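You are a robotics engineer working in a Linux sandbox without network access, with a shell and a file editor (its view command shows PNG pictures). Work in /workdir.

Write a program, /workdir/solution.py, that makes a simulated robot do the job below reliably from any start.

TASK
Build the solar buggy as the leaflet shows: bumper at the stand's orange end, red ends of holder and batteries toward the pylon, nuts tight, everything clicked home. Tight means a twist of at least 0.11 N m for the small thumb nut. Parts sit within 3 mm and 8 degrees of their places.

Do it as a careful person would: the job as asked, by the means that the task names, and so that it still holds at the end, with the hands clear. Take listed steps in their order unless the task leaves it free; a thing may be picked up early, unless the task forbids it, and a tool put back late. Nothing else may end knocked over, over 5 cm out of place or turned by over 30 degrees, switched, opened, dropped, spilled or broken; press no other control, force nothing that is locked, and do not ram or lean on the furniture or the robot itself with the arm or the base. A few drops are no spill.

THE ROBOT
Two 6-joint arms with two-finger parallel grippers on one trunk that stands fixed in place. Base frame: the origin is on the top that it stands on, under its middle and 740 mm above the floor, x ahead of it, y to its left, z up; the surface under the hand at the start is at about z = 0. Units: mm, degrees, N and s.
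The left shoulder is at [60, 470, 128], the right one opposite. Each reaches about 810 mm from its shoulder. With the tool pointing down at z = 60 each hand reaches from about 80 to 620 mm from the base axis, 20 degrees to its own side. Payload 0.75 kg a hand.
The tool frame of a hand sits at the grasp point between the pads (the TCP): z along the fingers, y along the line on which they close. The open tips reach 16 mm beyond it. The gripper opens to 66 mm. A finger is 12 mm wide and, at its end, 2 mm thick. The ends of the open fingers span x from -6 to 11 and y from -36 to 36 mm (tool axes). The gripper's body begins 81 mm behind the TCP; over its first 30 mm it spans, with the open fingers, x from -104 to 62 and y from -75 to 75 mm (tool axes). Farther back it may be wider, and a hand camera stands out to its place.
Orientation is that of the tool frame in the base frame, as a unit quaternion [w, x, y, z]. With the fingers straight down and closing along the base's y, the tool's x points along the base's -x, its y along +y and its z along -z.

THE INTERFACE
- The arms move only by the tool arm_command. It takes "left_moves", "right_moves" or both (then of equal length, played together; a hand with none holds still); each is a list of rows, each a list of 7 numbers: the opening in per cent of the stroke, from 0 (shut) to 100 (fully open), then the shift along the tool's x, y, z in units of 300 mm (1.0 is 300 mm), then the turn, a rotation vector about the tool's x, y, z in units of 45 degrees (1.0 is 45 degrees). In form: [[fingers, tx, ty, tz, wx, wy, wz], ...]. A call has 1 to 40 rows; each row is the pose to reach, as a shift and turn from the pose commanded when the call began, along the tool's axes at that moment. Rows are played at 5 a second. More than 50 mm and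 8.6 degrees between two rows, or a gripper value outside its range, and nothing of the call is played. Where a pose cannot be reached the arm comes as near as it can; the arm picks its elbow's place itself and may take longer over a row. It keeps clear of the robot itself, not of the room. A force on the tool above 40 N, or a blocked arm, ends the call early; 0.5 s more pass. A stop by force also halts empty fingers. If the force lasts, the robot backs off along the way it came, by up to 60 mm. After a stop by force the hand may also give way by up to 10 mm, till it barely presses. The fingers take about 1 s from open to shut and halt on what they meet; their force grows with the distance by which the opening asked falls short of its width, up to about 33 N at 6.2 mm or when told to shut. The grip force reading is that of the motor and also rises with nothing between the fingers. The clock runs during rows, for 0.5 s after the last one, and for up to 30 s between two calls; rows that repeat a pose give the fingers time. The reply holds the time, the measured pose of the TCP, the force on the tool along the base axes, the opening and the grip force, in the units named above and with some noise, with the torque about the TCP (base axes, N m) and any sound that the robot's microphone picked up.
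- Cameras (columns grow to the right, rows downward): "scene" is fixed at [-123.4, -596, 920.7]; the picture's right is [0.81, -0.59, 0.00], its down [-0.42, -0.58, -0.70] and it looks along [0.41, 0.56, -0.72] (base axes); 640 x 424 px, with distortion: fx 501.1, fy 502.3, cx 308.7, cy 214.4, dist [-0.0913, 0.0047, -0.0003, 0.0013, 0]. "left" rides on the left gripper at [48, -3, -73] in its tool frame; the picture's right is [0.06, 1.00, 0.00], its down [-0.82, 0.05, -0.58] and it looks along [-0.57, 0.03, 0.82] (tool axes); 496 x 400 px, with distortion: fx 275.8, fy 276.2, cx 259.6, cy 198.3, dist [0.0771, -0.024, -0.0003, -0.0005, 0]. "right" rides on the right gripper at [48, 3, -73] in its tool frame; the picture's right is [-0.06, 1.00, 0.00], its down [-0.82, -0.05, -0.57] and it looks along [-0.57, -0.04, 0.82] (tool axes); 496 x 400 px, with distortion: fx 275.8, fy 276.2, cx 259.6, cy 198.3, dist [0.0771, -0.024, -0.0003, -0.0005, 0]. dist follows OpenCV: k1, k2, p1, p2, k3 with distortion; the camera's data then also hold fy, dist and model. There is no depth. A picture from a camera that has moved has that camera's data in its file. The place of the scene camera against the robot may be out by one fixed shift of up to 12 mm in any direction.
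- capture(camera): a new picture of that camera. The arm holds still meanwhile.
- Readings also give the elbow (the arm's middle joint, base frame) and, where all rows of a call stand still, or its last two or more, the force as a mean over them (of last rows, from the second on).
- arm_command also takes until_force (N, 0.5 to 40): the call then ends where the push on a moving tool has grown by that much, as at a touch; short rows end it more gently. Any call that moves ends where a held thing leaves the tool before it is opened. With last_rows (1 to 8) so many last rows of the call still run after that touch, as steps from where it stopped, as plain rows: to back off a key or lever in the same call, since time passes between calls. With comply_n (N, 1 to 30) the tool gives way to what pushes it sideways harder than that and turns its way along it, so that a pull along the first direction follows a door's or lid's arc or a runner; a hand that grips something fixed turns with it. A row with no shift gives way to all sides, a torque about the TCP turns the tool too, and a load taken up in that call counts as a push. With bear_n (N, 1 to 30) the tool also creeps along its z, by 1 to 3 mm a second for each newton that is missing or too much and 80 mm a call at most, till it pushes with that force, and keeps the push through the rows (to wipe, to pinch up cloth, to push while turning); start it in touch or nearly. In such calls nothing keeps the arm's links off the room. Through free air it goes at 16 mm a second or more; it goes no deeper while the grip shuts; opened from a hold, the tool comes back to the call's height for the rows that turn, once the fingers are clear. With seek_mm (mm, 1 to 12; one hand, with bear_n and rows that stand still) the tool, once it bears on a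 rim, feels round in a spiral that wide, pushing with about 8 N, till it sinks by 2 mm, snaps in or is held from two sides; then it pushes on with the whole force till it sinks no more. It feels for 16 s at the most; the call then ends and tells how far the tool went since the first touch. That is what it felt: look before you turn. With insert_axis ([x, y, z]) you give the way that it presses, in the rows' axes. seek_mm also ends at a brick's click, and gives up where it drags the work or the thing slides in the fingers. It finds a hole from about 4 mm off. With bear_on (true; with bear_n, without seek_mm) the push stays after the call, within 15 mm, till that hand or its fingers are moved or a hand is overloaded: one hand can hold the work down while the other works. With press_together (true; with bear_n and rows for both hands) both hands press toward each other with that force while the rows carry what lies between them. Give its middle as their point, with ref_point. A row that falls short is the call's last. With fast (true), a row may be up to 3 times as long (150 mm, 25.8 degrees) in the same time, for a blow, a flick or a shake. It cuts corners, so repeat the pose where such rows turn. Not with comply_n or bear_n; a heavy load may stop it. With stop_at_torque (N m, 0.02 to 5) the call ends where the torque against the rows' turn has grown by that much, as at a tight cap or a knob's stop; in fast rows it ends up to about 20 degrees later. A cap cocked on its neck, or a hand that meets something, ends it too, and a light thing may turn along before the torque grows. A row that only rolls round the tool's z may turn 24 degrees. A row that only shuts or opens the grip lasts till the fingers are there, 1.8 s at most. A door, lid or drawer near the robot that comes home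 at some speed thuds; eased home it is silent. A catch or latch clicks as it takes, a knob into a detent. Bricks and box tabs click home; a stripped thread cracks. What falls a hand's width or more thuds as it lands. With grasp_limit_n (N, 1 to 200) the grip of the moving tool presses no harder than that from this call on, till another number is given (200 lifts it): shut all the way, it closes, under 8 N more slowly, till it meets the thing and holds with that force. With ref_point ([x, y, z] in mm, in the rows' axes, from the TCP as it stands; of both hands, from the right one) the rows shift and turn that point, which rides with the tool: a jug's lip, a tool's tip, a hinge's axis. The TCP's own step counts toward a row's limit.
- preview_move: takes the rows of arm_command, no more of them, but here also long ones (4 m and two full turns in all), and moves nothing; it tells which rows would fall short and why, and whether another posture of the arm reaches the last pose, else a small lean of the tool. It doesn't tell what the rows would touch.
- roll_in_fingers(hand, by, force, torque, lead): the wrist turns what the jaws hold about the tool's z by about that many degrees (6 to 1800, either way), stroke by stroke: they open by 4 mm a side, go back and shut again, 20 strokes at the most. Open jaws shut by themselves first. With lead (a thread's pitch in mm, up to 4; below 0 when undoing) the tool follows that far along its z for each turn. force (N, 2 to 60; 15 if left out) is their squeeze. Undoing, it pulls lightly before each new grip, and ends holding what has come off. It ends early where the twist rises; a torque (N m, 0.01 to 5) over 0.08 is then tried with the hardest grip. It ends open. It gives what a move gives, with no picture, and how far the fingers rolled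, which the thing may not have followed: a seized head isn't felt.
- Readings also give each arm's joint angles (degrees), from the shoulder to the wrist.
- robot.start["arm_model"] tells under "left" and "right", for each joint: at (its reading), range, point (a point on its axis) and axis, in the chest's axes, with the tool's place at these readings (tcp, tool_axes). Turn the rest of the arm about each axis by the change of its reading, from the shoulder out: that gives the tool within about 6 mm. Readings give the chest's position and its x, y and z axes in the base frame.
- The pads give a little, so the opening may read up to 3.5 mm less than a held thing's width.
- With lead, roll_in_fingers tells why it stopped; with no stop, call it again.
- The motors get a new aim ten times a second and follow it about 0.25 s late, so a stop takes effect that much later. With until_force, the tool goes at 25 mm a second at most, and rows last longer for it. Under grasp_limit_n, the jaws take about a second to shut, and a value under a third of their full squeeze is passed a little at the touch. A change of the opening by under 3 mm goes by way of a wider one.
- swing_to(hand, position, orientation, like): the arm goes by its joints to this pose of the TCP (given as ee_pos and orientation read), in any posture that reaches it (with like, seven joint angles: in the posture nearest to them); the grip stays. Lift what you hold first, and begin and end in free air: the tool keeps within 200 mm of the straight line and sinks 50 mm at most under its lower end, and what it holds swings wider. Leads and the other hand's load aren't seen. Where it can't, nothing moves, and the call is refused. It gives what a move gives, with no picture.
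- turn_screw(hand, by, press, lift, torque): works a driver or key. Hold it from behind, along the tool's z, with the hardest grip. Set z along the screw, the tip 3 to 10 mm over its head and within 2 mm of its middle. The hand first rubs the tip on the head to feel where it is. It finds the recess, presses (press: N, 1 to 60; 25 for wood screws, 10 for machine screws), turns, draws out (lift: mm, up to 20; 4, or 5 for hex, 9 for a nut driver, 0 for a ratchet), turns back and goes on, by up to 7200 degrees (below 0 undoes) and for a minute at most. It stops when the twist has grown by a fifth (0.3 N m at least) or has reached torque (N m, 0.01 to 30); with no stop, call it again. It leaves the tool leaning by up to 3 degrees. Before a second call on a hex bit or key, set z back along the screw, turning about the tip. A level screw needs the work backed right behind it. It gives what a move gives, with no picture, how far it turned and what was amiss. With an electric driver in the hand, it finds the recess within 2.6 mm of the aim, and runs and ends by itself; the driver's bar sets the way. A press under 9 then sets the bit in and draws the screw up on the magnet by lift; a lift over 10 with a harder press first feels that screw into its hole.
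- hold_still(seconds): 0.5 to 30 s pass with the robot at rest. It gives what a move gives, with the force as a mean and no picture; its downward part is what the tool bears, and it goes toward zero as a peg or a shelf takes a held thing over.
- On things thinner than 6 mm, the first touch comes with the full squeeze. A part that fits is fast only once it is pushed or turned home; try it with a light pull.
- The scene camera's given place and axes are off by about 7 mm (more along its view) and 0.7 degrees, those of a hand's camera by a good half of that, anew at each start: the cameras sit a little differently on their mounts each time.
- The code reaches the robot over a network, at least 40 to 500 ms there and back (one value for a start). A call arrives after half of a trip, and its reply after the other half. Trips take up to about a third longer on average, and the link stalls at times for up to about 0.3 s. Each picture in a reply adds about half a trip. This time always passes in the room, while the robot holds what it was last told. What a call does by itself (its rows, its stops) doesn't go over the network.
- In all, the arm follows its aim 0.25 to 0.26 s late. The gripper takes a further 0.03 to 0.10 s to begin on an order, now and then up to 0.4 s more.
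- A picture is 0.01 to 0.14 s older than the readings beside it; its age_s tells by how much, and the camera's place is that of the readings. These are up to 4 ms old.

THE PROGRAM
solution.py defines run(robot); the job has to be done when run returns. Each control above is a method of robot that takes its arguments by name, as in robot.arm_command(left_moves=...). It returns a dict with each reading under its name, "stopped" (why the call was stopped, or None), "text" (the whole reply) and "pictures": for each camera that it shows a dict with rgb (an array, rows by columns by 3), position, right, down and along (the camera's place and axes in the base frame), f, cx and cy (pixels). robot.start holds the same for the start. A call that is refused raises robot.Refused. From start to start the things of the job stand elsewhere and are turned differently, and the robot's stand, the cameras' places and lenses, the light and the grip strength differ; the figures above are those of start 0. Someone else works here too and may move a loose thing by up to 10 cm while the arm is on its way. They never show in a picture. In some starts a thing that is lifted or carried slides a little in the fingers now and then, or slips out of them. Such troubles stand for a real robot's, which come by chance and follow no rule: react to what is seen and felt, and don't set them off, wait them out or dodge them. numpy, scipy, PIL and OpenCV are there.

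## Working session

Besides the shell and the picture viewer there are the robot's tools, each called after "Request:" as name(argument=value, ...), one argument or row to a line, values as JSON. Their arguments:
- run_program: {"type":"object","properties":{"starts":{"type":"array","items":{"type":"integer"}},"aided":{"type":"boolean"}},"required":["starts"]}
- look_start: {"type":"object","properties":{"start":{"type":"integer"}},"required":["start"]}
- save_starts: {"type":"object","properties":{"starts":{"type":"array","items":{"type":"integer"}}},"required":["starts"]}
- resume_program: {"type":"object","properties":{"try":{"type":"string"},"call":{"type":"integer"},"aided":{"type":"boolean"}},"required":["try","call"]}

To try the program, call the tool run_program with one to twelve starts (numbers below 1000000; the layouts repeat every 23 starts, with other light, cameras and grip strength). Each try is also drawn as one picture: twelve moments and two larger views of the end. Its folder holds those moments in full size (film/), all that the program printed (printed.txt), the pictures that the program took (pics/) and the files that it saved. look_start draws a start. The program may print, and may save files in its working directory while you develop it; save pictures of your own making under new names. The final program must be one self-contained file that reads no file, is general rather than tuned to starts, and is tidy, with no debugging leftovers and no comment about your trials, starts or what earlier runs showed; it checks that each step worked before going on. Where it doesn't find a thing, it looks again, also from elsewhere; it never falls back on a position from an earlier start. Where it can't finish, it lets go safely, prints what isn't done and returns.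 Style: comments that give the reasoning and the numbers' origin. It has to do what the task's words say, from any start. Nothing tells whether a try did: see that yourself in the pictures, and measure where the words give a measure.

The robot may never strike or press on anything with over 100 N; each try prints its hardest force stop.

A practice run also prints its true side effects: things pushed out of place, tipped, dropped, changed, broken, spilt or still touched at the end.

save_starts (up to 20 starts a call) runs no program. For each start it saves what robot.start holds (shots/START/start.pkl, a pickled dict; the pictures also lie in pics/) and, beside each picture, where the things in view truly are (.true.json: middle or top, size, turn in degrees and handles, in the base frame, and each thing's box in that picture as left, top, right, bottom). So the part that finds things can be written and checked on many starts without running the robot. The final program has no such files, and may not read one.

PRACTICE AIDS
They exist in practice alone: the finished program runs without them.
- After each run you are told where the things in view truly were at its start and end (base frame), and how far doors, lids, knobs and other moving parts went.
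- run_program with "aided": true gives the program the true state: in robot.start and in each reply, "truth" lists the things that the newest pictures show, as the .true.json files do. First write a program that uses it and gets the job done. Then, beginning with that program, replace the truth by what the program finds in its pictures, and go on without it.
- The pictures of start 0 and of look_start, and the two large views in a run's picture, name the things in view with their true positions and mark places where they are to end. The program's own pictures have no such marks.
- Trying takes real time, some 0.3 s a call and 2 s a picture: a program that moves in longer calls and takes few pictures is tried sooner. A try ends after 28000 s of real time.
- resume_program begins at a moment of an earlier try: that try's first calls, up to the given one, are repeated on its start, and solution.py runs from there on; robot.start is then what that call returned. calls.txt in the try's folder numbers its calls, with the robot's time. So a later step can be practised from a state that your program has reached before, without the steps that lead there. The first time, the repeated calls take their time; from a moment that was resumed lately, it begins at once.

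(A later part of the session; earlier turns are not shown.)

```bash
cd /workdir; cat src/a_geometry.py src/b_solids.py src/c_parts.py
```

```text
import collections
import functools
import itertools
import math

import cv2
import numpy as np
from scipy.ndimage import gaussian_filter
from scipy.spatial import ConvexHull
from scipy.spatial.transform import Rotation

# ------------------------------------------------------------------ geometry
# A pose is a 4 x 4 matrix in mm. A twist is (shift in mm, rotation vector in
# radians), both along the axes of the pose that it changes.

DEG = math.pi / 180
UP = np.array([0, 0, 1.0])


def unit(v):
    v = np.asarray(v, float)
    return v / np.maximum(np.linalg.norm(v, axis=-1, keepdims=True), 1e-12)


def turn(rotvec):
    return cv2.Rodrigues(np.asarray(rotvec, float))[0]


def rotvec(matrix):
    return Rotation.from_matrix(matrix[:3, :3]).as_rotvec()


def pose(position=(0, 0, 0), axes=None):
    out = np.eye(4)
    out[:3, 3] = position
    if axes is not None:
        out[:3, :3] = axes
    return out


def shift(x=0.0, y=0.0, z=0.0):
    return pose((x, y, z))


def spin(axis, degrees):
    return pose(axes=turn(np.eye(3)["xyz".index(axis)] * degrees * DEG))


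def inverse(t):
    return pose(-t[:3, :3].T @ t[:3, 3], t[:3, :3].T)


def apply(t, points):
    return np.asarray(points, float) @ t[:3, :3].T + t[:3, 3]


def twisted(t, twist):
    return t @ pose(twist[:3], turn(twist[3:]))


def twist_between(a, b):
    d = inverse(a) @ b
    return np.r_[d[:3, 3], rotvec(d)]


def carry_twist(t):
    """Maps a twist of a frame to the twist of a second one fixed in it at t."""
    r, (x, y, z) = t[:3, :3].T, t[:3, 3]
    out = np.zeros((6, 6))
    out[:3, :3] = out[3:, 3:] = r
    out[:3, 3:] = -r @ np.array([[0, -z, y], [z, 0, -x], [-y, x, 0]])
    return out


def spread(mm, degrees):
    """Covariance of a twist from its standard deviations."""
    return np.diag(np.r_[np.ones(3) * mm, np.ones(3) * degrees * DEG] ** 2)


def tipping(a, b):
    """The least rotation that takes direction a to direction b."""
    axis = np.cross(a, b)
    return pose(axes=turn((unit(axis) if axis.any() else np.eye(3)[0]) * angle_between(a, b) * DEG))


def heading(t):
    return math.degrees(math.atan2(t[1, 0], t[0, 0]))


def on_table(x, y, yaw, z=0.0):
    return shift(x, y, z) @ spin("z", yaw)


def angle_between(a, b):
    return math.degrees(math.acos(np.clip(unit(a) @ unit(b), -1, 1)))


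# -------------------------------------------------------------------- solids
# Every thing is a union of boxes and cylinders. A piece is (round?, pose of
# its middle, half sizes, paint); a cylinder's axis is its own z.

# Paints as (red, green, blue), white balanced, with the table at 170.
PAINTS = {
    "table": (170, 170, 170), "teal": (52, 125, 125), "orange": (205, 115, 55),
    "blue": (70, 110, 190), "yellow": (205, 170, 45), "pink": (195, 115, 145),
    "purple": (105, 60, 145), "green": (60, 145, 80), "red": (190, 60, 60),
    "black": (62, 62, 66), "hole": (25, 25, 25), "white": (195, 195, 195),
    "steel": (150, 150, 152), "slate": (105, 115, 130), "wood": (200, 175, 130),
    "cell": (75, 90, 120), "grey": (125, 125, 130), "brass": (150, 125, 75), "print": (180, 180, 180),
}
PAINT_INDEX = {name: k for k, name in enumerate(PAINTS)}
# Brightness and two colour differences: linear, so that blur leaves edges in place.
TO_FEATURES = np.array([[1 / 3, 1 / 3, 1 / 3], [0.7, -0.7, 0], [0.4, 0.4, -0.8]], np.float32)
PAINT_FEATURES = np.array(list(PAINTS.values()), np.float32) @ TO_FEATURES.T


def box(x, y, z, paint, frame=np.eye(4)):
    """Each of x, y, z is a range, or a number for a range symmetric about 0."""
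    ends = np.array([(-v, v) if np.isscalar(v) else sorted(v) for v in (x, y, z)], float)
    return [(False, frame @ pose(ends.mean(1)), (ends[:, 1] - ends[:, 0]) / 2, paint)]


def rod(axis, through, span, radius, paint):
    """A cylinder along x, y or z; through gives its place on the other two axes."""
    low, high = (-span, span) if np.isscalar(span) else sorted(span)
    middle = np.insert(np.array(through, float), "xyz".index(axis), (low + high) / 2)
    lay = {"x": spin("y", 90), "y": spin("x", -90), "z": np.eye(4)}[axis]
    return [(True, pose(middle) @ lay, np.array([radius, radius, (high - low) / 2]), paint)]


def bore(x, y, top, radius):
    """A hole right through a part shows as a dark disc on the two faces that it opens in."""
    return [piece for z in (0, top) for piece in rod("z", (x, y), (z - 0.02, z + 0.02), radius, "hole")]


def moved(pieces, t):
    return [(is_round, t @ frame, half, paint) for is_round, frame, half, paint in pieces]


def mirrored(pieces, axes):
    """The pieces together with their mirror images across the named axes."""
    for axis in axes:
        flip = np.diag([-1.0 if name == axis else 1.0 for name in "xyzw"])
        pieces = pieces + [(r, flip @ frame @ np.diag([-1.0, 1, 1, 1]), half, paint)
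                           for r, frame, half, paint in pieces]
    return pieces


class Solid:
    def __init__(self, pieces):
        self.round = np.array([p[0] for p in pieces])
        self.frames = np.array([p[1] for p in pieces])
        self.halves = np.array([p[2] for p in pieces])
        self.paints = np.array([PAINT_INDEX[p[3]] for p in pieces])
        signs = np.array(list(itertools.product((-1, 1), repeat=3)))
        self.corners = np.concatenate([apply(f, signs * h) for f, h in zip(self.frames, self.halves)])
        self.low, self.high = self.corners.min(0), self.corners.max(0)
        self.middle = (self.low + self.high) / 2
        self.radius = np.linalg.norm(self.high - self.low) / 2
        self._fixed_edges = {}

    @staticmethod
    def _line(a, b, step):
        count = max(1, round(np.linalg.norm(b - a) / (3 * step)))
        along = (np.arange(3 * count) + 0.5) / (3 * count)
        return a + along[:, None] * (b - a), np.tile(unit(b - a), (3 * count, 1))

    def edges(self, eye, step):
        """Points about a step apart on all edges, in runs of three, and their tangents."""
        if step not in self._fixed_edges:
            found = []
            for is_round, frame, half in zip(self.round, self.frames, self.halves):
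                if is_round:
                    count = 3 * max(6, round(2 * math.pi * half[0] / (3 * step)))
                    a = np.arange(count) * 2 * math.pi / count
                    tangent = np.c_[-np.sin(a), np.cos(a), 0 * a] @ frame[:3, :3].T
                    for z in (-half[2], half[2])[bool(half[2] < 0.1):]:
                        rim = np.c_[half[0] * np.cos(a), half[0] * np.sin(a), 0 * a + z]
                        found.append((apply(frame, rim), tangent))
                    continue
                for k, u, v in itertools.product(range(3), (-1, 1), (-1, 1)):
                    thin = half[(k + 1) % 3] < 0.1 and u < 0 or half[(k + 2) % 3] < 0.1 and v < 0
                    if half[k] > 0.7 * step and not thin:
                        ends = [np.roll([s, u, v], k) * half for s in (-1, 1)]
                        found.append(self._line(*apply(frame, ends), step))
            self._fixed_edges[step] = [tuple(np.concatenate(v) for v in zip(*found))] if found else []
        found = list(self._fixed_edges[step])
        for frame, half in zip(self.frames[self.round], self.halves[self.round]):
            x, y, _ = apply(inverse(frame), eye)
            if half[2] > 0.7 * step and math.hypot(x, y) > half[0]:
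                for side in (-1, 1):
                    a = math.atan2(y, x) + side * math.acos(half[0] / math.hypot(x, y))
                    ends = [(half[0] * math.cos(a), half[0] * math.sin(a), s * half[2]) for s in (-1, 1)]
                    found.append(self._line(*apply(frame, ends), step))
        return [np.concatenate(v) for v in zip(*found)]

    def cast(self, eye, rays):
        """First hit of unit rays from the eye: distance (inf for none), paint and normal."""
        depth = np.full(len(rays), np.inf)
        paint, normal = np.zeros(len(rays), int), np.zeros((len(rays), 3))
        to_middle = self.frames[:, :3, 3] - eye
        reach = (to_middle ** 2).sum(1) - (self.halves ** 2).sum(1)
        along = rays @ to_middle.T
        ray, piece = np.nonzero(along * np.abs(along) >= reach - 1e6 * (reach < 0))
        if not len(ray):
            return depth, paint, normal
        axes, half, is_round = self.frames[piece, :3, :3], self.halves[piece], self.round[piece]
        o = -np.einsum("mij,mi->mj", self.frames[:, :3, :3], to_middle)[piece]
        d = np.einsum("nij,ni->nj", axes, rays[ray])
        d[np.abs(d) < 1e-9] = 1e-9
        near, far = (-o - half * np.sign(d)) / d, (-o + half * np.sign(d)) / d
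        a, b = (d[:, :2] ** 2).sum(1), (o[:, :2] * d[:, :2]).sum(1)
        square = b * b - a * ((o[:, :2] ** 2).sum(1) - half[:, 0] ** 2)
        root = np.sqrt(np.maximum(square, 0))
        near[is_round, :2] = ((-b - root) / a)[is_round, None]
        far[is_round, :2] = ((-b + root) / a)[is_round, None]
        enter = near.max(1)
        hits = np.flatnonzero((enter < far.min(1)) & (enter > 0))
        hits = hits[np.argsort(-enter[hits])]
        first = np.full(len(rays), -1)
        first[ray[hits]] = hits
        seen = first >= 0
        k = first[seen]
        face = near[k].argmax(1)
        local = -np.eye(3)[face] * np.sign(d[k])
        wall = is_round[k] & (face < 2)
        local[wall] = unit((o[k] + d[k] * enter[k, None])[wall] * [1, 1, 0])
        depth[seen], paint[seen] = enter[k], self.paints[piece[k]]
        normal[seen] = np.einsum("nij,nj->ni", axes[k], local)
        return depth, paint, normal

    def distance(self, points):
        """How far each point lies outside (negative: inside)."""
        local = np.einsum("mij,nmi->nmj", self.frames[:, :3, :3], points[:, None] - self.frames[:, :3, 3])
        over = np.abs(local) - self.halves
        over[:, self.round, 0] = np.hypot(*local[:, self.round, :2].transpose(2, 0, 1)) - self.halves[self.round, 0]
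        over[:, self.round, 1] = -1e3
        return (np.linalg.norm(np.maximum(over, 0), axis=2) + np.minimum(over.max(2), 0)).min(1)


# --------------------------------------------------------------------- parts
# Sizes in mm, measured from close pictures of the kit. Each part's origin is the
# middle of its underside, with x toward the bumper once it is built in.

# A finger is a wedge: rows of (z, x from, x to, thickness) in the tool frame.
FINGER = [(16, -1.4, 8.6, 2), (-20, -14.4, 16, 17.5), (-48, -25.3, 30.7, 23), (-66, -30.3, 34.7, 24)]


class Rest:
    """A way to lie on the table. From one that isn't stable, the part falls upright."""

    def __init__(self, t, stable=True):
        self.pose, self.stable, self.tilt = t, stable, angle_between(t[:3, 2], UP)


class Kind:
    """colours: the paints that tell it apart, the plainest first. symmetry: the least turn about its z that leaves it
    the same (0: any). raised: how high it is laid out. rolls: the axis of a part that may lie rolled by any angle."""

    def __init__(self, name, pieces, colours, symmetry, count=1, raised=0.0, rolls=None):
        self.name, self.solid, self.colours, self.count = name, Solid(pieces), colours.split(), count
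        self.pieces, self.symmetry = pieces, symmetry
        self.rests = [Rest(np.eye(4))]
        self.laid_out = Rest(shift(z=raised)) if raised else self.rests[0]
        self.twins = [spin("z", angle) for angle in range(0, 360, symmetry or 360)]
        self.axis = "z" if symmetry == 0 else rolls

    def may_lie(self, downs, stable=True):
        """Adds rests with these directions downward; the stable ones lie on the hull's largest face that way."""
        hull = ConvexHull(self.solid.corners)
        corners = hull.points[hull.simplices]
        areas = np.linalg.norm(np.cross(corners[:, 1] - corners[:, 0], corners[:, 2] - corners[:, 0]), axis=1)
        for down in downs:
            if stable:
                down = hull.equations[np.argmax(areas * (hull.equations[:, :3] @ down > 0.95)), :3]
            tipped = tipping(down, -UP)
            x, y, _ = apply(tipped, self.solid.middle)
            self.rests.append(Rest(shift(-x, -y, -apply(tipped, hull.points)[:, 2].min()) @ tipped, stable))

    def rolled(self, degrees):
        """A turn about the axis of a round part."""
        through = self.solid.middle * [0, 0, 1]
        return pose(through) @ spin(self.axis, degrees) @ pose(-through)

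    def nearest_twin(self, t, reference):
        """Of the poses that look like t, the one nearest the reference."""
        options = [t @ twin for twin in self.twins]
        if self.axis:
            i, j = np.roll([1, 2, 0], -"xyz".index(self.axis))[:2]
            offs = [option[:3, :3].T @ reference[:3, :3] for option in options]
            options = [option @ self.rolled(math.atan2(r[j, i] - r[i, j], r[i, i] + r[j, j]) / DEG)
                       for option, r in zip(options, offs)]
        return max(options, key=lambda option: (option[:3, :3] * reference[:3, :3]).sum())


def pocket(x, half_x, half_y, top):
    """Its rim is bevelled inside, which leads a part in from about 1.5 mm off."""
    walls = [piece for thick, z in ((2.1, top - 1.4), (0.9, top))
             for piece in mirrored(box((half_x - thick, half_x), half_y, (DECK, z), "teal"), "x")
             + mirrored(box(half_x - thick, (half_y - thick, half_y), (DECK, z), "teal"), "y")]
    return moved(walls, shift(x))


DECK, BLOCK_TOP, POST_TOP, STAND_TOP = 3.9, 17.9, 55.0, 20.0
FRONT_AXLE, REAR_AXLE, BUMPER_PEGS, SWITCH_POCKET, PYLON_POCKET, BAY, POST = 85.5, -96.5, 107.4, 60.2, -68.6, -2.6, 42.0

AXLE_BLOCKS = (mirrored(box((3.2, 11.9), (20, 28), (DECK, BLOCK_TOP), "teal") + box((0, 3.2), (20, 28), (DECK, 9), "teal"), "xy")
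               + rod("z", (8, 24), (BLOCK_TOP, 23.4), 1.8, "teal") + rod("z", (-8, -24), (BLOCK_TOP, 23.4), 1.8, "teal"))
CHASSIS = Kind("chassis", (
    box(116, 29, (0, DECK), "teal") + box((100.1, 114.4), 28.1, (DECK, DECK + 0.04), "orange")
    + mirrored(rod("z", (BUMPER_PEGS, 16), (DECK, 13.2), 2.3, "teal") + box((BAY - 33.7, BAY + 33.7), (26.3, 29), (DECK, 11.7), "teal")
               + box((-56, 51.8), (8.8, 11.3), (DECK, DECK + 0.04), "orange"), "y")
    + moved(AXLE_BLOCKS, shift(FRONT_AXLE)) + moved(AXLE_BLOCKS, shift(REAR_AXLE))
    + pocket(SWITCH_POCKET, 8.5, 13.7, 9.3) + pocket(PYLON_POCKET, 12.6, 14.8, 11.7)
    + moved(mirrored(rod("z", (20, 0), (DECK, 11.3), 2.3, "teal") + rod("z", (POST, 0), (DECK, 42), 2.5, "teal")
                     + rod("z", (POST, 0), (42, POST_TOP), 2.5, "steel"), "x"), shift(BAY))), "teal orange", 360)


def stand_end(sign, paint):
    return (box((sign * 117.4, sign * 119.5), 32.5, (STAND_TOP, 25.8), paint)
            + mirrored(box((sign * 60, sign * 117.4), (30.5, 32.5), (STAND_TOP, 25.8), paint), "y")
            + box((sign * 119.5, sign * 132.4), 7.8, (0, 2), "steel"))


STAND = Kind("stand", box((-119.5, 90.4), 32.5, (0, STAND_TOP), "wood") + box((90.4, 119.5), 32.5, (0, STAND_TOP), "orange")
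             + stand_end(1, "orange") + stand_end(-1, "grey"), "wood orange", 360)
WHEEL = 21.6
AXLE = Kind("axle", moved(rod("y", (0, 0), 17.9, 6, "yellow") + rod("y", (0, 0), 35.9, 1.5, "steel") + mirrored(
    rod("y", (0, 0), (35.9, 45.4), WHEEL, "black") + rod("y", (0, 0), (35.85, 45.45), 15, "yellow"), "y"),
    shift(z=WHEEL)), "yellow black", 180, count=2, rolls="y")
KEEPER = Kind("keeper", box(12, 28, (0, 10), "blue") + bore(8, 24, 10, 2.1) + bore(-8, -24, 10, 2.1), "blue", 180, count=2)
BUMPER = Kind("bumper", box(7, 28, (0, 14), "orange") + mirrored(bore(0, 16, 14, 2.6), "y"), "orange", 180)
SWITCH = Kind("switch", box(5.9, 10.9, (0, 14.9), "black") + box(4, 7, (14.9, 17.7), "red"), "red black", 180)
HOLDER = Kind("holder", (
    box(29.4, 25, (0, 2.2), "black") + mirrored(box((13.2, 29.4), 7.5, (2.2, 9.1), "black") + bore(20, 0, 9.1, 2.9), "x")
    + mirrored(box((13.1, 29.4), (23, 25), (2.2, 9.1), "black") + box((26, 29.4), (7.5, 23), (2.2, 9.1), "black"), "xy")
    + mirrored(box((26, 29.4), (7.5, 22.6), (9.1, 17.7), "black") + box((-29.4, -26), (7.5, 22.6), (9.1, 17.7), "red")
               + box((-22.2, -13.8), (13.9, 16.3), (2.2, 2.24), "white") + box((-19.2, -16.8), (10.9, 19.3), (2.2, 2.24), "white"), "y")),
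    "black red", 360)
BATTERY = Kind("battery", (
    rod("x", (0, 7), (-15.1, 25.2), 7, "green") + rod("x", (0, 7), (-23.7, -15.1), 7, "red") + rod("x", (0, 7), (-24.1, -23.7), 6.7, "green")
    + rod("x", (0, 7), (25.2, 25.24), 6.8, "steel") + rod("x", (0, 7), (-24.14, -24.1), 4.3, "steel")
    + rod("x", (0, 7), (-25.1, -24.1), 2.5, "steel")), "green red", 360, count=2, rolls="x")
SPACER = Kind("spacer", rod("z", (0, 0), (0, 36), 7, "pink") + bore(0, 0, 36, 2.9), "pink", 0, count=2)
PANEL = Kind("panel", (
    box(52, 27.9, (0, 3.5), "black") + mirrored(bore(POST, 0, 3.5, 3), "x") + box(33.6, 25.2, (3.5, 3.65), "cell")
    + mirrored(box((7.7, 9.3), (1, 24), (3.65, 3.7), "white") + box((24.8, 26.4), (1, 24), (3.65, 3.7), "white"), "xy")),
    "cell", 180, raised=12.0)
NUT = Kind("nut", rod("z", (0, 0), (0, 3.2), 4.5, "orange") + rod("z", (0, 0), (3.2, 13.1), 10.3, "orange") + bore(0, 0, 13.1, 2.8),
           "orange", 0, count=2)
PYLON = Kind("pylon", (
    box(9.9, 11.9, (0, 9.6), "white") + box(6.6, 7.7, (9.6, 57.7), "white") + box(15.8, 14, (57.7, 60.3), "white")
    + mirrored(box((6.5, 15.8), (10.7, 14), (60.3, 65.5), "white") + box((13.1, 15.8), (5.7, 10.7), (60.3, 67), "white"), "xy")),
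    "white", 180)


def motor_body(span, paint):
    return box(span, 6.6, (0, 15), paint) + mirrored(rod("x", (2.4, 7.5), span, 7.5, paint), "y")


MOTOR = Kind("motor", (
    motor_body((-12.4, 7.6), "slate") + motor_body((7.6, 12.4), "black") + box((12.4, 14.8), 4.3, (2.7, 12.3), "black")
    + rod("x", (0, 7.5), (-14.3, -12.4), 3, "slate") + rod("x", (0, 7.5), (-17, -14.3), 3, "brass")
    + rod("x", (0, 7.5), (-23.9, -17), 0.95, "white") + mirrored(box((-5, 1.7), (1.7, 4.1), (15, 15.04), "hole"), "y")), "slate black", 360)
CLIP = Kind("clip", box(5.9, 13.5, (15.5, 18.4), "yellow") + mirrored(box(5.9, (10.5, 13.5), (0, 15.5), "yellow"), "y"), "yellow", 180)


def petal(rim, middle):
    """A twisted blade: narrow strips along its rim, and a disc that fills it."""
    pieces = moved(rod("z", (0, 0), 0.5, 11, "purple"), pose(middle, turn([0.22, 0.1, 0])))
    for a, b in zip(np.array(rim), np.array(rim[1:])):
        along, normal = unit(b - a), unit(np.cross(b - a, middle - a))
        pieces += box((0, np.linalg.norm(b - a)), (0, 6.5), 0.5, "purple", pose(a, np.c_[along, np.cross(normal, along), normal]))
    return pieces


PETAL = petal([(9.7, 2, 5.5), (32.8, 5.3, 1.2), (34.1, 9.8, 2), (31.7, 20, 4.7), (27, 28.5, 6.7), (20.3, 34.3, 7.9),
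               (13.6, 35.9, 8.2), (8.4, 32.6, 8.3), (4.7, 25.4, 8.4), (1.6, 10.4, 7.8)], np.array([17.5, 18, 6.2]))
PROPELLER = Kind("propeller", rod("z", (0, 0), (0, 9), 10.5, "purple") + rod("z", (0, 0), (9, 12), 6.5, "purple")
                 + [piece for k in range(4) for piece in moved(PETAL, spin("z", 90 * k))], "purple", 90)

PANEL_REST = Kind("rest", box(42, 20, (-12, 0), "wood"), "wood", 180)  # it lies hidden under the panel

ON_END, ON_SIDE, UPSIDE_DOWN = [(1, 0, 0), (-1, 0, 0)], [(0, 1, 0), (0, -1, 0)], [(0, 0, 1)]
HUB_PINCH = 28  # the heading at which the propeller's blades leave most of the hub's wall free
KEEPER.may_lie(ON_END + UPSIDE_DOWN)
BUMPER.may_lie(ON_END)
SWITCH.may_lie(ON_END + ON_SIDE + UPSIDE_DOWN)
HOLDER.may_lie(ON_END + UPSIDE_DOWN)
SPACER.may_lie(ON_END)
NUT.may_lie(ON_END + UPSIDE_DOWN)
PYLON.may_lie(ON_END + ON_SIDE)
CLIP.may_lie(ON_END + ON_SIDE + UPSIDE_DOWN)
PANEL.may_lie(UPSIDE_DOWN)
# Flat things can't stand on edge; they are turned over by leaning them 12 degrees past it.
PANEL.may_lie([spin("y", tilt)[:3, :3] @ -UP for tilt in (78, -78)], stable=False)
PROPELLER.may_lie([(spin("z", HUB_PINCH + 90 * k) @ spin("x", 78))[:3, :3] @ -UP for k in range(4)], stable=False)

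# Large and plain ones first: what they cover can't be mistaken for a later one.
PARTS = [CHASSIS, AXLE, PANEL, PROPELLER, KEEPER, HOLDER, BATTERY, BUMPER, SPACER, NUT, CLIP, SWITCH, PYLON, MOTOR]
LEAFLET_LEAN = 63.0


def leaflet(width):
    """The leaning sheet, its foot plate and room for a prop between them, from the middle of its front edge."""
    lean = spin("y", -LEAFLET_LEAN)
    return Kind("leaflet", box((0, 330), width / 2, (-8, 0), "print", lean) + box((0, 190), width / 2, (0, 3), "print")
                + box((0, 330), width / 2 - 70, (-130, -8), "print", lean), "paper", 360)
```

```bash
cd /workdir; cat src/d_vision.py
```

```text
# -------------------------------------------------------------------- vision
# A thing is located by laying the edges of its solid on the edges in a hand
# camera's picture. All results are relative to that camera, so they don't
# suffer from the arm's own errors.


# Ranges of hue (degrees), vividness and brightness that the paints took in many lights.
COLOUR_RANGES = {
    "teal": ((190, 230), (0.25, 2), (20, 220)), "wood": ((55, 85), (0.13, 0.45), (90, 300)),
    "blue": ((238, 268), (0.33, 2), (25, 220)), "cell": ((236, 268), (0.16, 0.55), (25, 110)),
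    "green": ((125, 180), (0.14, 2), (25, 230)), "orange": ((40, 62), (0.42, 2), (35, 240)),
    "pink": ((-8, 26), (0.17, 0.5), (40, 240)), "red": ((20, 39), (0.38, 2), (25, 200)),
    "slate": ((222, 272), (0.055, 0.17), (45, 175)), "yellow": ((64, 92), (0.45, 2), (35, 230)),
    "purple": ((280, 325), (0.25, 2), (15, 190)), "black": ((0, 360), (0, 0.14), (0, 78)),
    "shaded black": ((0, 360), (0, 0.14), (0, 38)), "white": ((0, 360), (0, 0.09), (0, 400)), "table": ((0, 360), (0, 0.04), (62, 400)),
}


def finger_corners(gap, side):
    return np.array([(x, side * (gap / 2 + y), z) for z, x0, x1, thick in FINGER
                     for x in (x0, x1) for y in (0, thick)])


class View:
    """One picture, white balanced, with the fingers masked out."""

    def __init__(self, picture, gains, tool_in_camera, gap):
        self.focal = np.array([picture["f"], picture.get("fy", picture["f"])])
        self.centre = np.array([picture["cx"], picture["cy"]])
        self.lens = np.array(picture.get("dist", [0] * 5), float)
        rgb = picture["rgb"].astype(np.float32) * np.float32(gains)
        self.free = np.ones(rgb.shape[:2], np.uint8)
        for side in (-1, 1) if gap is not None else ():
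            corners = self.pixels(apply(tool_in_camera, finger_corners(gap, side)))
            cv2.fillConvexPoly(self.free, cv2.convexHull(corners.round().astype(np.int32)), 0)
        self.free = cv2.erode(self.free, np.ones((7, 7), np.uint8), borderValue=0)
        features = rgb @ TO_FEATURES.T
        few = features[::4, ::4][self.free[::4, ::4] > 0]
        grey = np.hypot(few[:, 1], few[:, 2]) < 0.1 * few[:, 0]
        level = np.percentile(few[grey, 0] if grey.sum() > 100 else few[:, 0], 75)
        self.features = features * np.float32(PAINTS["table"][0] / level)
        self._slopes, self._masks = {}, {}

    def matches(self, paint):
        """Mask of the pixels that could show this paint."""
        if paint not in self._masks:
            light, a, b = cv2.split(cv2.GaussianBlur(self.features, (0, 0), 1.5 if paint == "table" else 0.7))
            hue, vividness = np.degrees(np.arctan2(b, a)), np.hypot(a, b) / (light + 12)
            (hue_from, hue_to), (dull, vivid), (dark, bright) = COLOUR_RANGES[paint]
            if paint == "white":  # it differs from the grey table only by being brighter than its surroundings
                dark = 1.13 * cv2.medianBlur(np.clip(light, 0, 255).astype(np.uint8), 61)
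            self._masks[paint] = (((hue - hue_from) % 360 <= hue_to - hue_from) & (vividness >= dull) & (vividness <= vivid)
                                  & (light >= dark) & (light <= bright) & (self.free > 0))
        return self._masks[paint]

    def pixels(self, points):
        flat = points[..., :2] / np.maximum(points[..., 2:], 1.0)
        x, y = flat[..., 0], flat[..., 1]
        k1, k2, p1, p2, _ = self.lens
        r2 = np.minimum(x * x + y * y, 2.0)
        bent = flat * (1 + k1 * r2 + k2 * r2 * r2)[..., None]
        bent += np.stack([2 * p1 * x * y + p2 * (r2 + 2 * x * x), p1 * (r2 + 2 * y * y) + 2 * p2 * x * y], -1)
        return bent * self.focal + self.centre

    def rays(self, pixels):
        flat = (np.reshape(pixels, (-1, 1, 2)) - self.centre) / self.focal
        flat = cv2.undistortPoints(flat.astype(float), np.eye(3), self.lens)[:, 0]
        return unit(np.c_[flat, np.ones(len(flat))])

    @staticmethod
    def read(image, pixels):
        flat = np.float32(pixels).reshape(-1, 2)
        grid = np.resize(flat, (1 + len(flat) // 128, 128, 2))  # OpenCV takes only so many rows and columns
        values = cv2.remap(image, grid, None, cv2.INTER_LINEAR).reshape((-1,) + image.shape[2:])
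        return values[:len(flat)].reshape(pixels.shape[:-1] + image.shape[2:])

    @staticmethod
    def lies_on(mask, pixels):
        u, v = (np.clip(pixels[..., k] + 0.5, 0, mask.shape[1 - k] - 1).astype(int) for k in (0, 1))
        return mask[v, u] > 0

    def is_free(self, pixels):
        return self.lies_on(self.free, pixels)

    def slopes(self, blur):
        """Gradients of the features to the right and downward, per pixel."""
        if blur not in self._slopes:
            smooth = cv2.GaussianBlur(self.features, (0, 0), blur)
            self._slopes[blur] = [cv2.Scharr(smooth, -1, *d, scale=1 / 32) * self.free[..., None]
                                  for d in ((1, 0), (0, 1))]
        return self._slopes[blur]

    def level_edges(self):
        """Ridges along the edges that run across the picture, whatever their colour and contrast."""
        slope = np.linalg.norm(self.slopes(0.6)[1], axis=2)
        slope /= slope + 4
        return slope - cv2.blur(slope, (1, 7))


def cast(scene, rays):
    """First hits of the camera's rays on a list of (solid, pose in the camera)."""
    depth = np.full(len(rays), np.inf)
    paint, normal, owner = np.zeros(len(rays), int), np.zeros((len(rays), 3)), np.full(len(rays), -1)
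    for k, (solid, t) in enumerate(scene):
        middle = apply(t, solid.middle)
        near = np.flatnonzero((rays @ middle) ** 2 >= middle @ middle - solid.radius ** 2)
        if len(near):
            d, p, n = solid.cast(inverse(t)[:3, 3], rays[near] @ t[:3, :3])
            closer = d < depth[near]
            near = near[closer]
            depth[near], paint[near], normal[near], owner[near] = d[closer], p[closer], n[closer] @ t[:3, :3].T, k
    return depth, paint, normal, owner


class Outline:
    """Short runs of edge that should show in a picture, and the step in colour across each."""

    def __init__(self, view, points, tangents, contrast, t):
        self.view, self.points, self.tangents, self.contrast = view, points, tangents, contrast
        self.place(t)

    def place(self, t):
        seen = apply(t, self.points)
        self.pixels = self.view.pixels(seen)
        along = self.view.pixels(seen + 0.1 * self.tangents @ t[:3, :3].T) - self.pixels
        self.normals = unit(along[..., ::-1] * [-1, 1])

    @classmethod
    def of(cls, view, solid, t, others=(), spacing=3.0):
        eye = inverse(t)[:3, 3]
        distance = max(np.linalg.norm(solid.middle - eye) - 0.3 * solid.radius, 60)
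        step = 2 ** (round(2 * math.log2(spacing * distance / view.focal[0])) / 2)
        points, tangents = (v.reshape(-1, 3, 3) for v in solid.edges(eye, step))
        out = cls(view, points, tangents, np.zeros((len(points), 3)), t)
        sight = unit(points[:, 1] - eye)
        out.keep(view.is_free(out.pixels).all(1) & (apply(t, points[:, 1])[:, 2] > 20)
                 & (np.abs((sight * tangents[:, 1]).sum(1)) < 0.97))
        if not len(out.points):
            return out
        # Two rays just beside each run tell whether it is hidden and what lies on its sides.
        sides = out.pixels[:, 1, None] + out.normals[:, 1, None] * np.array([[-0.6], [0.6]])
        rays = view.rays(sides)
        depth, paint, normal, owner = (v.reshape(len(sides), 2, -1) for v in cast([(solid, t), *others], rays))
        own = np.linalg.norm(out.points[:, 1] - eye, axis=1)
        behind = (depth[..., 0] - own[:, None]) / (own[:, None] / view.focal[0])
        slack = 1.2 + 1.5 / np.maximum(np.abs((rays.reshape(normal.shape) * normal).sum(2)), 0.1)
        visible = (behind > -slack).all(1) & ((behind < slack) & (owner[..., 0] == 0)).any(1)
        # The purple propeller is smooth: the creases between its pieces aren't real.
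        creased = ((normal[:, 0] * normal[:, 1]).sum(1) < 0.8) & (paint[:, 0, 0] != PAINT_INDEX["purple"])
        differs = (paint[:, 0, 0] != paint[:, 1, 0]) | creased
        out.contrast = PAINT_FEATURES[paint[:, 1, 0]] - PAINT_FEATURES[paint[:, 0, 0]]
        out.keep(visible & (differs | (behind > slack + 4).any(1)))
        return out

    def keep(self, chosen):
        for name in ("points", "tangents", "contrast", "pixels", "normals"):
            setattr(self, name, getattr(self, name)[chosen])

    def response(self, offsets, blur):
        """How well the picture's gradient answers each run when moved by (run, offset, 2) pixels."""
        where = self.pixels[:, :, None] + offsets[:, None]
        slope = sum((self.view.read(image, where) * np.float32(self.normals[:, :, None, k, None])).mean(1)
                    for k, image in enumerate(self.view.slopes(blur)))
        colour = np.linalg.norm(self.contrast[:, 1:], axis=1)[:, None]
        hue_step = (slope[..., 1:] * self.contrast[:, None, 1:]).sum(2) / np.maximum(colour, 1)
        # Shading can turn round all but the large steps in brightness.
        light = np.where(np.abs(self.contrast[:, :1]) > 75, slope[..., 0] * np.sign(self.contrast[:, :1]),
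                         np.abs(slope[..., 0]))
        coloured = hue_step + np.minimum(0.5 * np.abs(slope[..., 0]), np.maximum(hue_step, 0))
        return np.maximum(np.where(colour > 25, coloured, light), 0)

    def weights(self):
        """Edges between different paints show in any light; creases may not."""
        return np.where(np.abs(self.contrast).max(1) > 25, 1.0, 0.45)

    def best_shift(self, reach):
        """The shift of the whole outline, in pixels, that lays it on most edges; and its score."""
        grid = np.linspace(-1, 1, 2 * max(1, math.ceil(reach / 1.7)) + 1) * reach
        offsets = np.stack(np.meshgrid(grid, grid), -1).reshape(-1, 2)
        offsets = offsets[np.linalg.norm(offsets, axis=1) <= 1.1 * reach]
        answer = self.response(np.broadcast_to(offsets, (len(self.points),) + offsets.shape), 1.2)
        score = self.weights() @ (answer / (answer + 3)) / self.weights().sum()
        score -= 0.02 * (offsets ** 2).sum(1) / reach ** 2
        return offsets[score.argmax()], score.max()

    def candidates(self, reach):
        """Edges found along each run's normal: offsets in pixels and strengths from 0 to 1."""
        steps = np.arange(-reach, reach + 0.1, 0.5)
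        answer = self.response(self.normals[:, 1, None] * steps[:, None], 0.6)
        before, middle, after = answer[:, :-2], answer[:, 1:-1], answer[:, 2:]
        peak = (middle > before) & (middle >= after)
        offsets = steps[1:-1] + 0.25 * (before - after) / np.minimum(before - 2 * middle + after, -1e-6) * peak
        strength = middle ** 2 / (middle ** 2 + 6) * (middle / (answer.max(1, keepdims=True) + 1e-6)) ** 0.5
        return offsets, strength * peak

    def jacobian(self, t):
        """Pixels along each run's normal per twist of the thing."""
        point = self.points[:, 1]
        seen = apply(t, point)
        scaled = self.normals[:, 1] * self.view.focal / seen[:, 2:]
        push = np.c_[scaled, -(scaled * seen[:, :2]).sum(1) / seen[:, 2]] @ t[:3, :3]
        return np.c_[push, np.cross(point, push)]


class Fit:
    """A pose in the camera, what the picture alone knows of it, and how well it fits (0 to 1)."""

    def __init__(self, t, information=np.zeros((6, 6)), quality=0.0, runs=0):
        self.pose, self.information, self.quality, self.runs = t, information, quality, runs
        self.likeness = quality


def align(outline, t, prior, covariance, widths):
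    """Weighted least squares onto the nearest edges, with a capture width that shrinks."""
    stiffness = np.linalg.inv(covariance)
    outline.place(t)
    offsets, strength = outline.candidates(2 * widths[0] + 1)
    start = outline.pixels[:, 1], outline.normals[:, 1]
    for width in widths:
        miss = offsets - ((outline.pixels[:, 1] - start[0]) * start[1]).sum(1)[:, None]
        near = strength * np.exp(-0.5 * (miss / width) ** 2)
        total = near.sum(1)
        weight = outline.weights() * total / (total + 0.25)
        # Errors along one edge go together, so many runs count for less than their number.
        weight /= 0.5 ** 2 * max(1.0, weight.sum() / 40)
        rows = outline.jacobian(t)
        # Edges are seen about 0.12 mm out of place, so a thing's size tells its distance only so well.
        outward = outline.points[:, 1] - outline.points[:, 1].mean(0)
        swell = (rows[:, :3] * outward).sum(1) * 0.12 / (np.sqrt((outward ** 2).sum(1).mean()) + 1e-6)
        weighted = rows.T * weight - np.outer(rows.T @ (weight * swell), weight * swell) / (1 + weight @ swell ** 2)
        information, pull = weighted @ rows, weighted @ ((near * miss).sum(1) / (total + 1e-9))
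        t = twisted(t, np.linalg.solve(information + stiffness, pull + stiffness @ twist_between(t, prior)))
        outline.place(t)
    quality = outline.weights() @ near.max(1) / outline.weights().sum()
    return Fit(t, information, quality, len(near))


def slid(outline, t, covariance, reach):
    """The likeliest change of pose that slides the outline onto the most edges within reach pixels."""
    wanted = outline.normals[:, 1] @ outline.best_shift(reach)[0]
    rows = outline.jacobian(t)
    weighted = rows.T * 8 / len(rows)
    return twisted(t, np.linalg.solve(weighted @ rows + np.linalg.inv(covariance), weighted @ wanted))


def fit(view, solid, guess, covariance, reach=6.0, others=(), prior=None):
    """Locates a solid whose picture lies within reach pixels of the guess."""
    t, prior = guess, guess if prior is None else prior
    if reach > 2:
        outline = Outline.of(view, solid, t, others, 3.0)
        outline.keep(slice(None, None, 1 + len(outline.points) // 150))
        if len(outline.points) < 5:
            return Fit(guess)
        t = slid(outline, t, covariance, reach)
    for widths in ((2.5, 2.5, 2, 2, 1.5, 1.5), (1.3, 1.1, 1, 0.9, 0.9)):
        outline = Outline.of(view, solid, t, others, 3.0 if widths[0] > 2 else 2.0)
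        if len(outline.points) < 5:
            return Fit(guess)
        found = align(outline, t, prior, covariance, widths)
        t = found.pose
    return found


def fit_from_afar(view, solid, guess, covariance, reach):
    """For large things with many look-alike edges: the strong ones are matched first."""
    def strong_edges(t):
        outline = Outline.of(view, solid, t)
        outline.keep(outline.weights() > 0.9)
        outline.keep(slice(None, None, 1 + len(outline.points) // 150))
        return outline
    outline = strong_edges(guess)
    if len(outline.points) < 10:
        return Fit(guess)
    t = align(outline, slid(outline, guess, covariance, reach), guess, covariance, (7, 7, 6, 5, 4, 3)).pose
    return fit(view, solid, t, covariance, 0, prior=guess)


def finger_outline(view, gap, tool_in_camera):
    """The edges of both fingers that stand against the background: outer, tip and inner."""
    points, tangents = [], []
    for side in (-1, 1):
        for a, b, runs in (((15.6, 17.0, -19), (8.8, 2.4, 15), 10), ((7.6, 0, 16), (-0.4, 0, 16), 3),
                           ((-2.1, 0.2, 14), (-17.6, 4.5, -29), 14)):
            a, b = ((np.array(p) + [0, gap / 2, 0]) * [1, side, 1] for p in (a, b))
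            points.append(a + (np.arange(3 * runs) + 0.5)[:, None] / (3 * runs) * (b - a))
            tangents.append(np.tile(unit(b - a) * side, (3 * runs, 1)))
    points, tangents = (np.concatenate(v).reshape(-1, 3, 3) for v in (points, tangents))
    return Outline(view, points, tangents, np.tile([100.0, 0, 0], (len(points), 1)), tool_in_camera)


def calibrate_camera(pictures, given_mount, gap):
    """White balance from the grey table, and the camera's true place on the hand from the fingers."""
    colours = np.concatenate([p["rgb"][:140:3, ::3].reshape(-1, 3) for p in pictures]).astype(float) + 1
    colours = colours[colours.mean(1) > np.percentile(colours.mean(1), 30)]
    gains = 1 / np.median(colours / colours.mean(1)[:, None], 0)
    # Only the fingers stay in place from picture to picture, so only they stay sharp.
    blend = dict(pictures[0], rgb=np.percentile([p["rgb"] for p in pictures], 70, axis=0))
    view, given = View(blend, gains, None, None), inverse(given_mount)
    fits = []
    for depth in (-12, -8, -4, 0, 4, 8, 12):
        t = shift(z=depth) @ given
        outline = finger_outline(view, gap, t)
        t = shift(*outline.best_shift(30)[0] * t[2, 3] / view.focal) @ t
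        for widths in ((6, 6, 5, 4, 3), (2, 1.5, 1, 1, 0.9)):
            found = align(outline, t, given, spread(6, 0.3), widths)
            t = found.pose
        fits.append(found)
    best = max(fits, key=lambda f: f.quality)
    return gains, inverse(best.pose), best.quality
```

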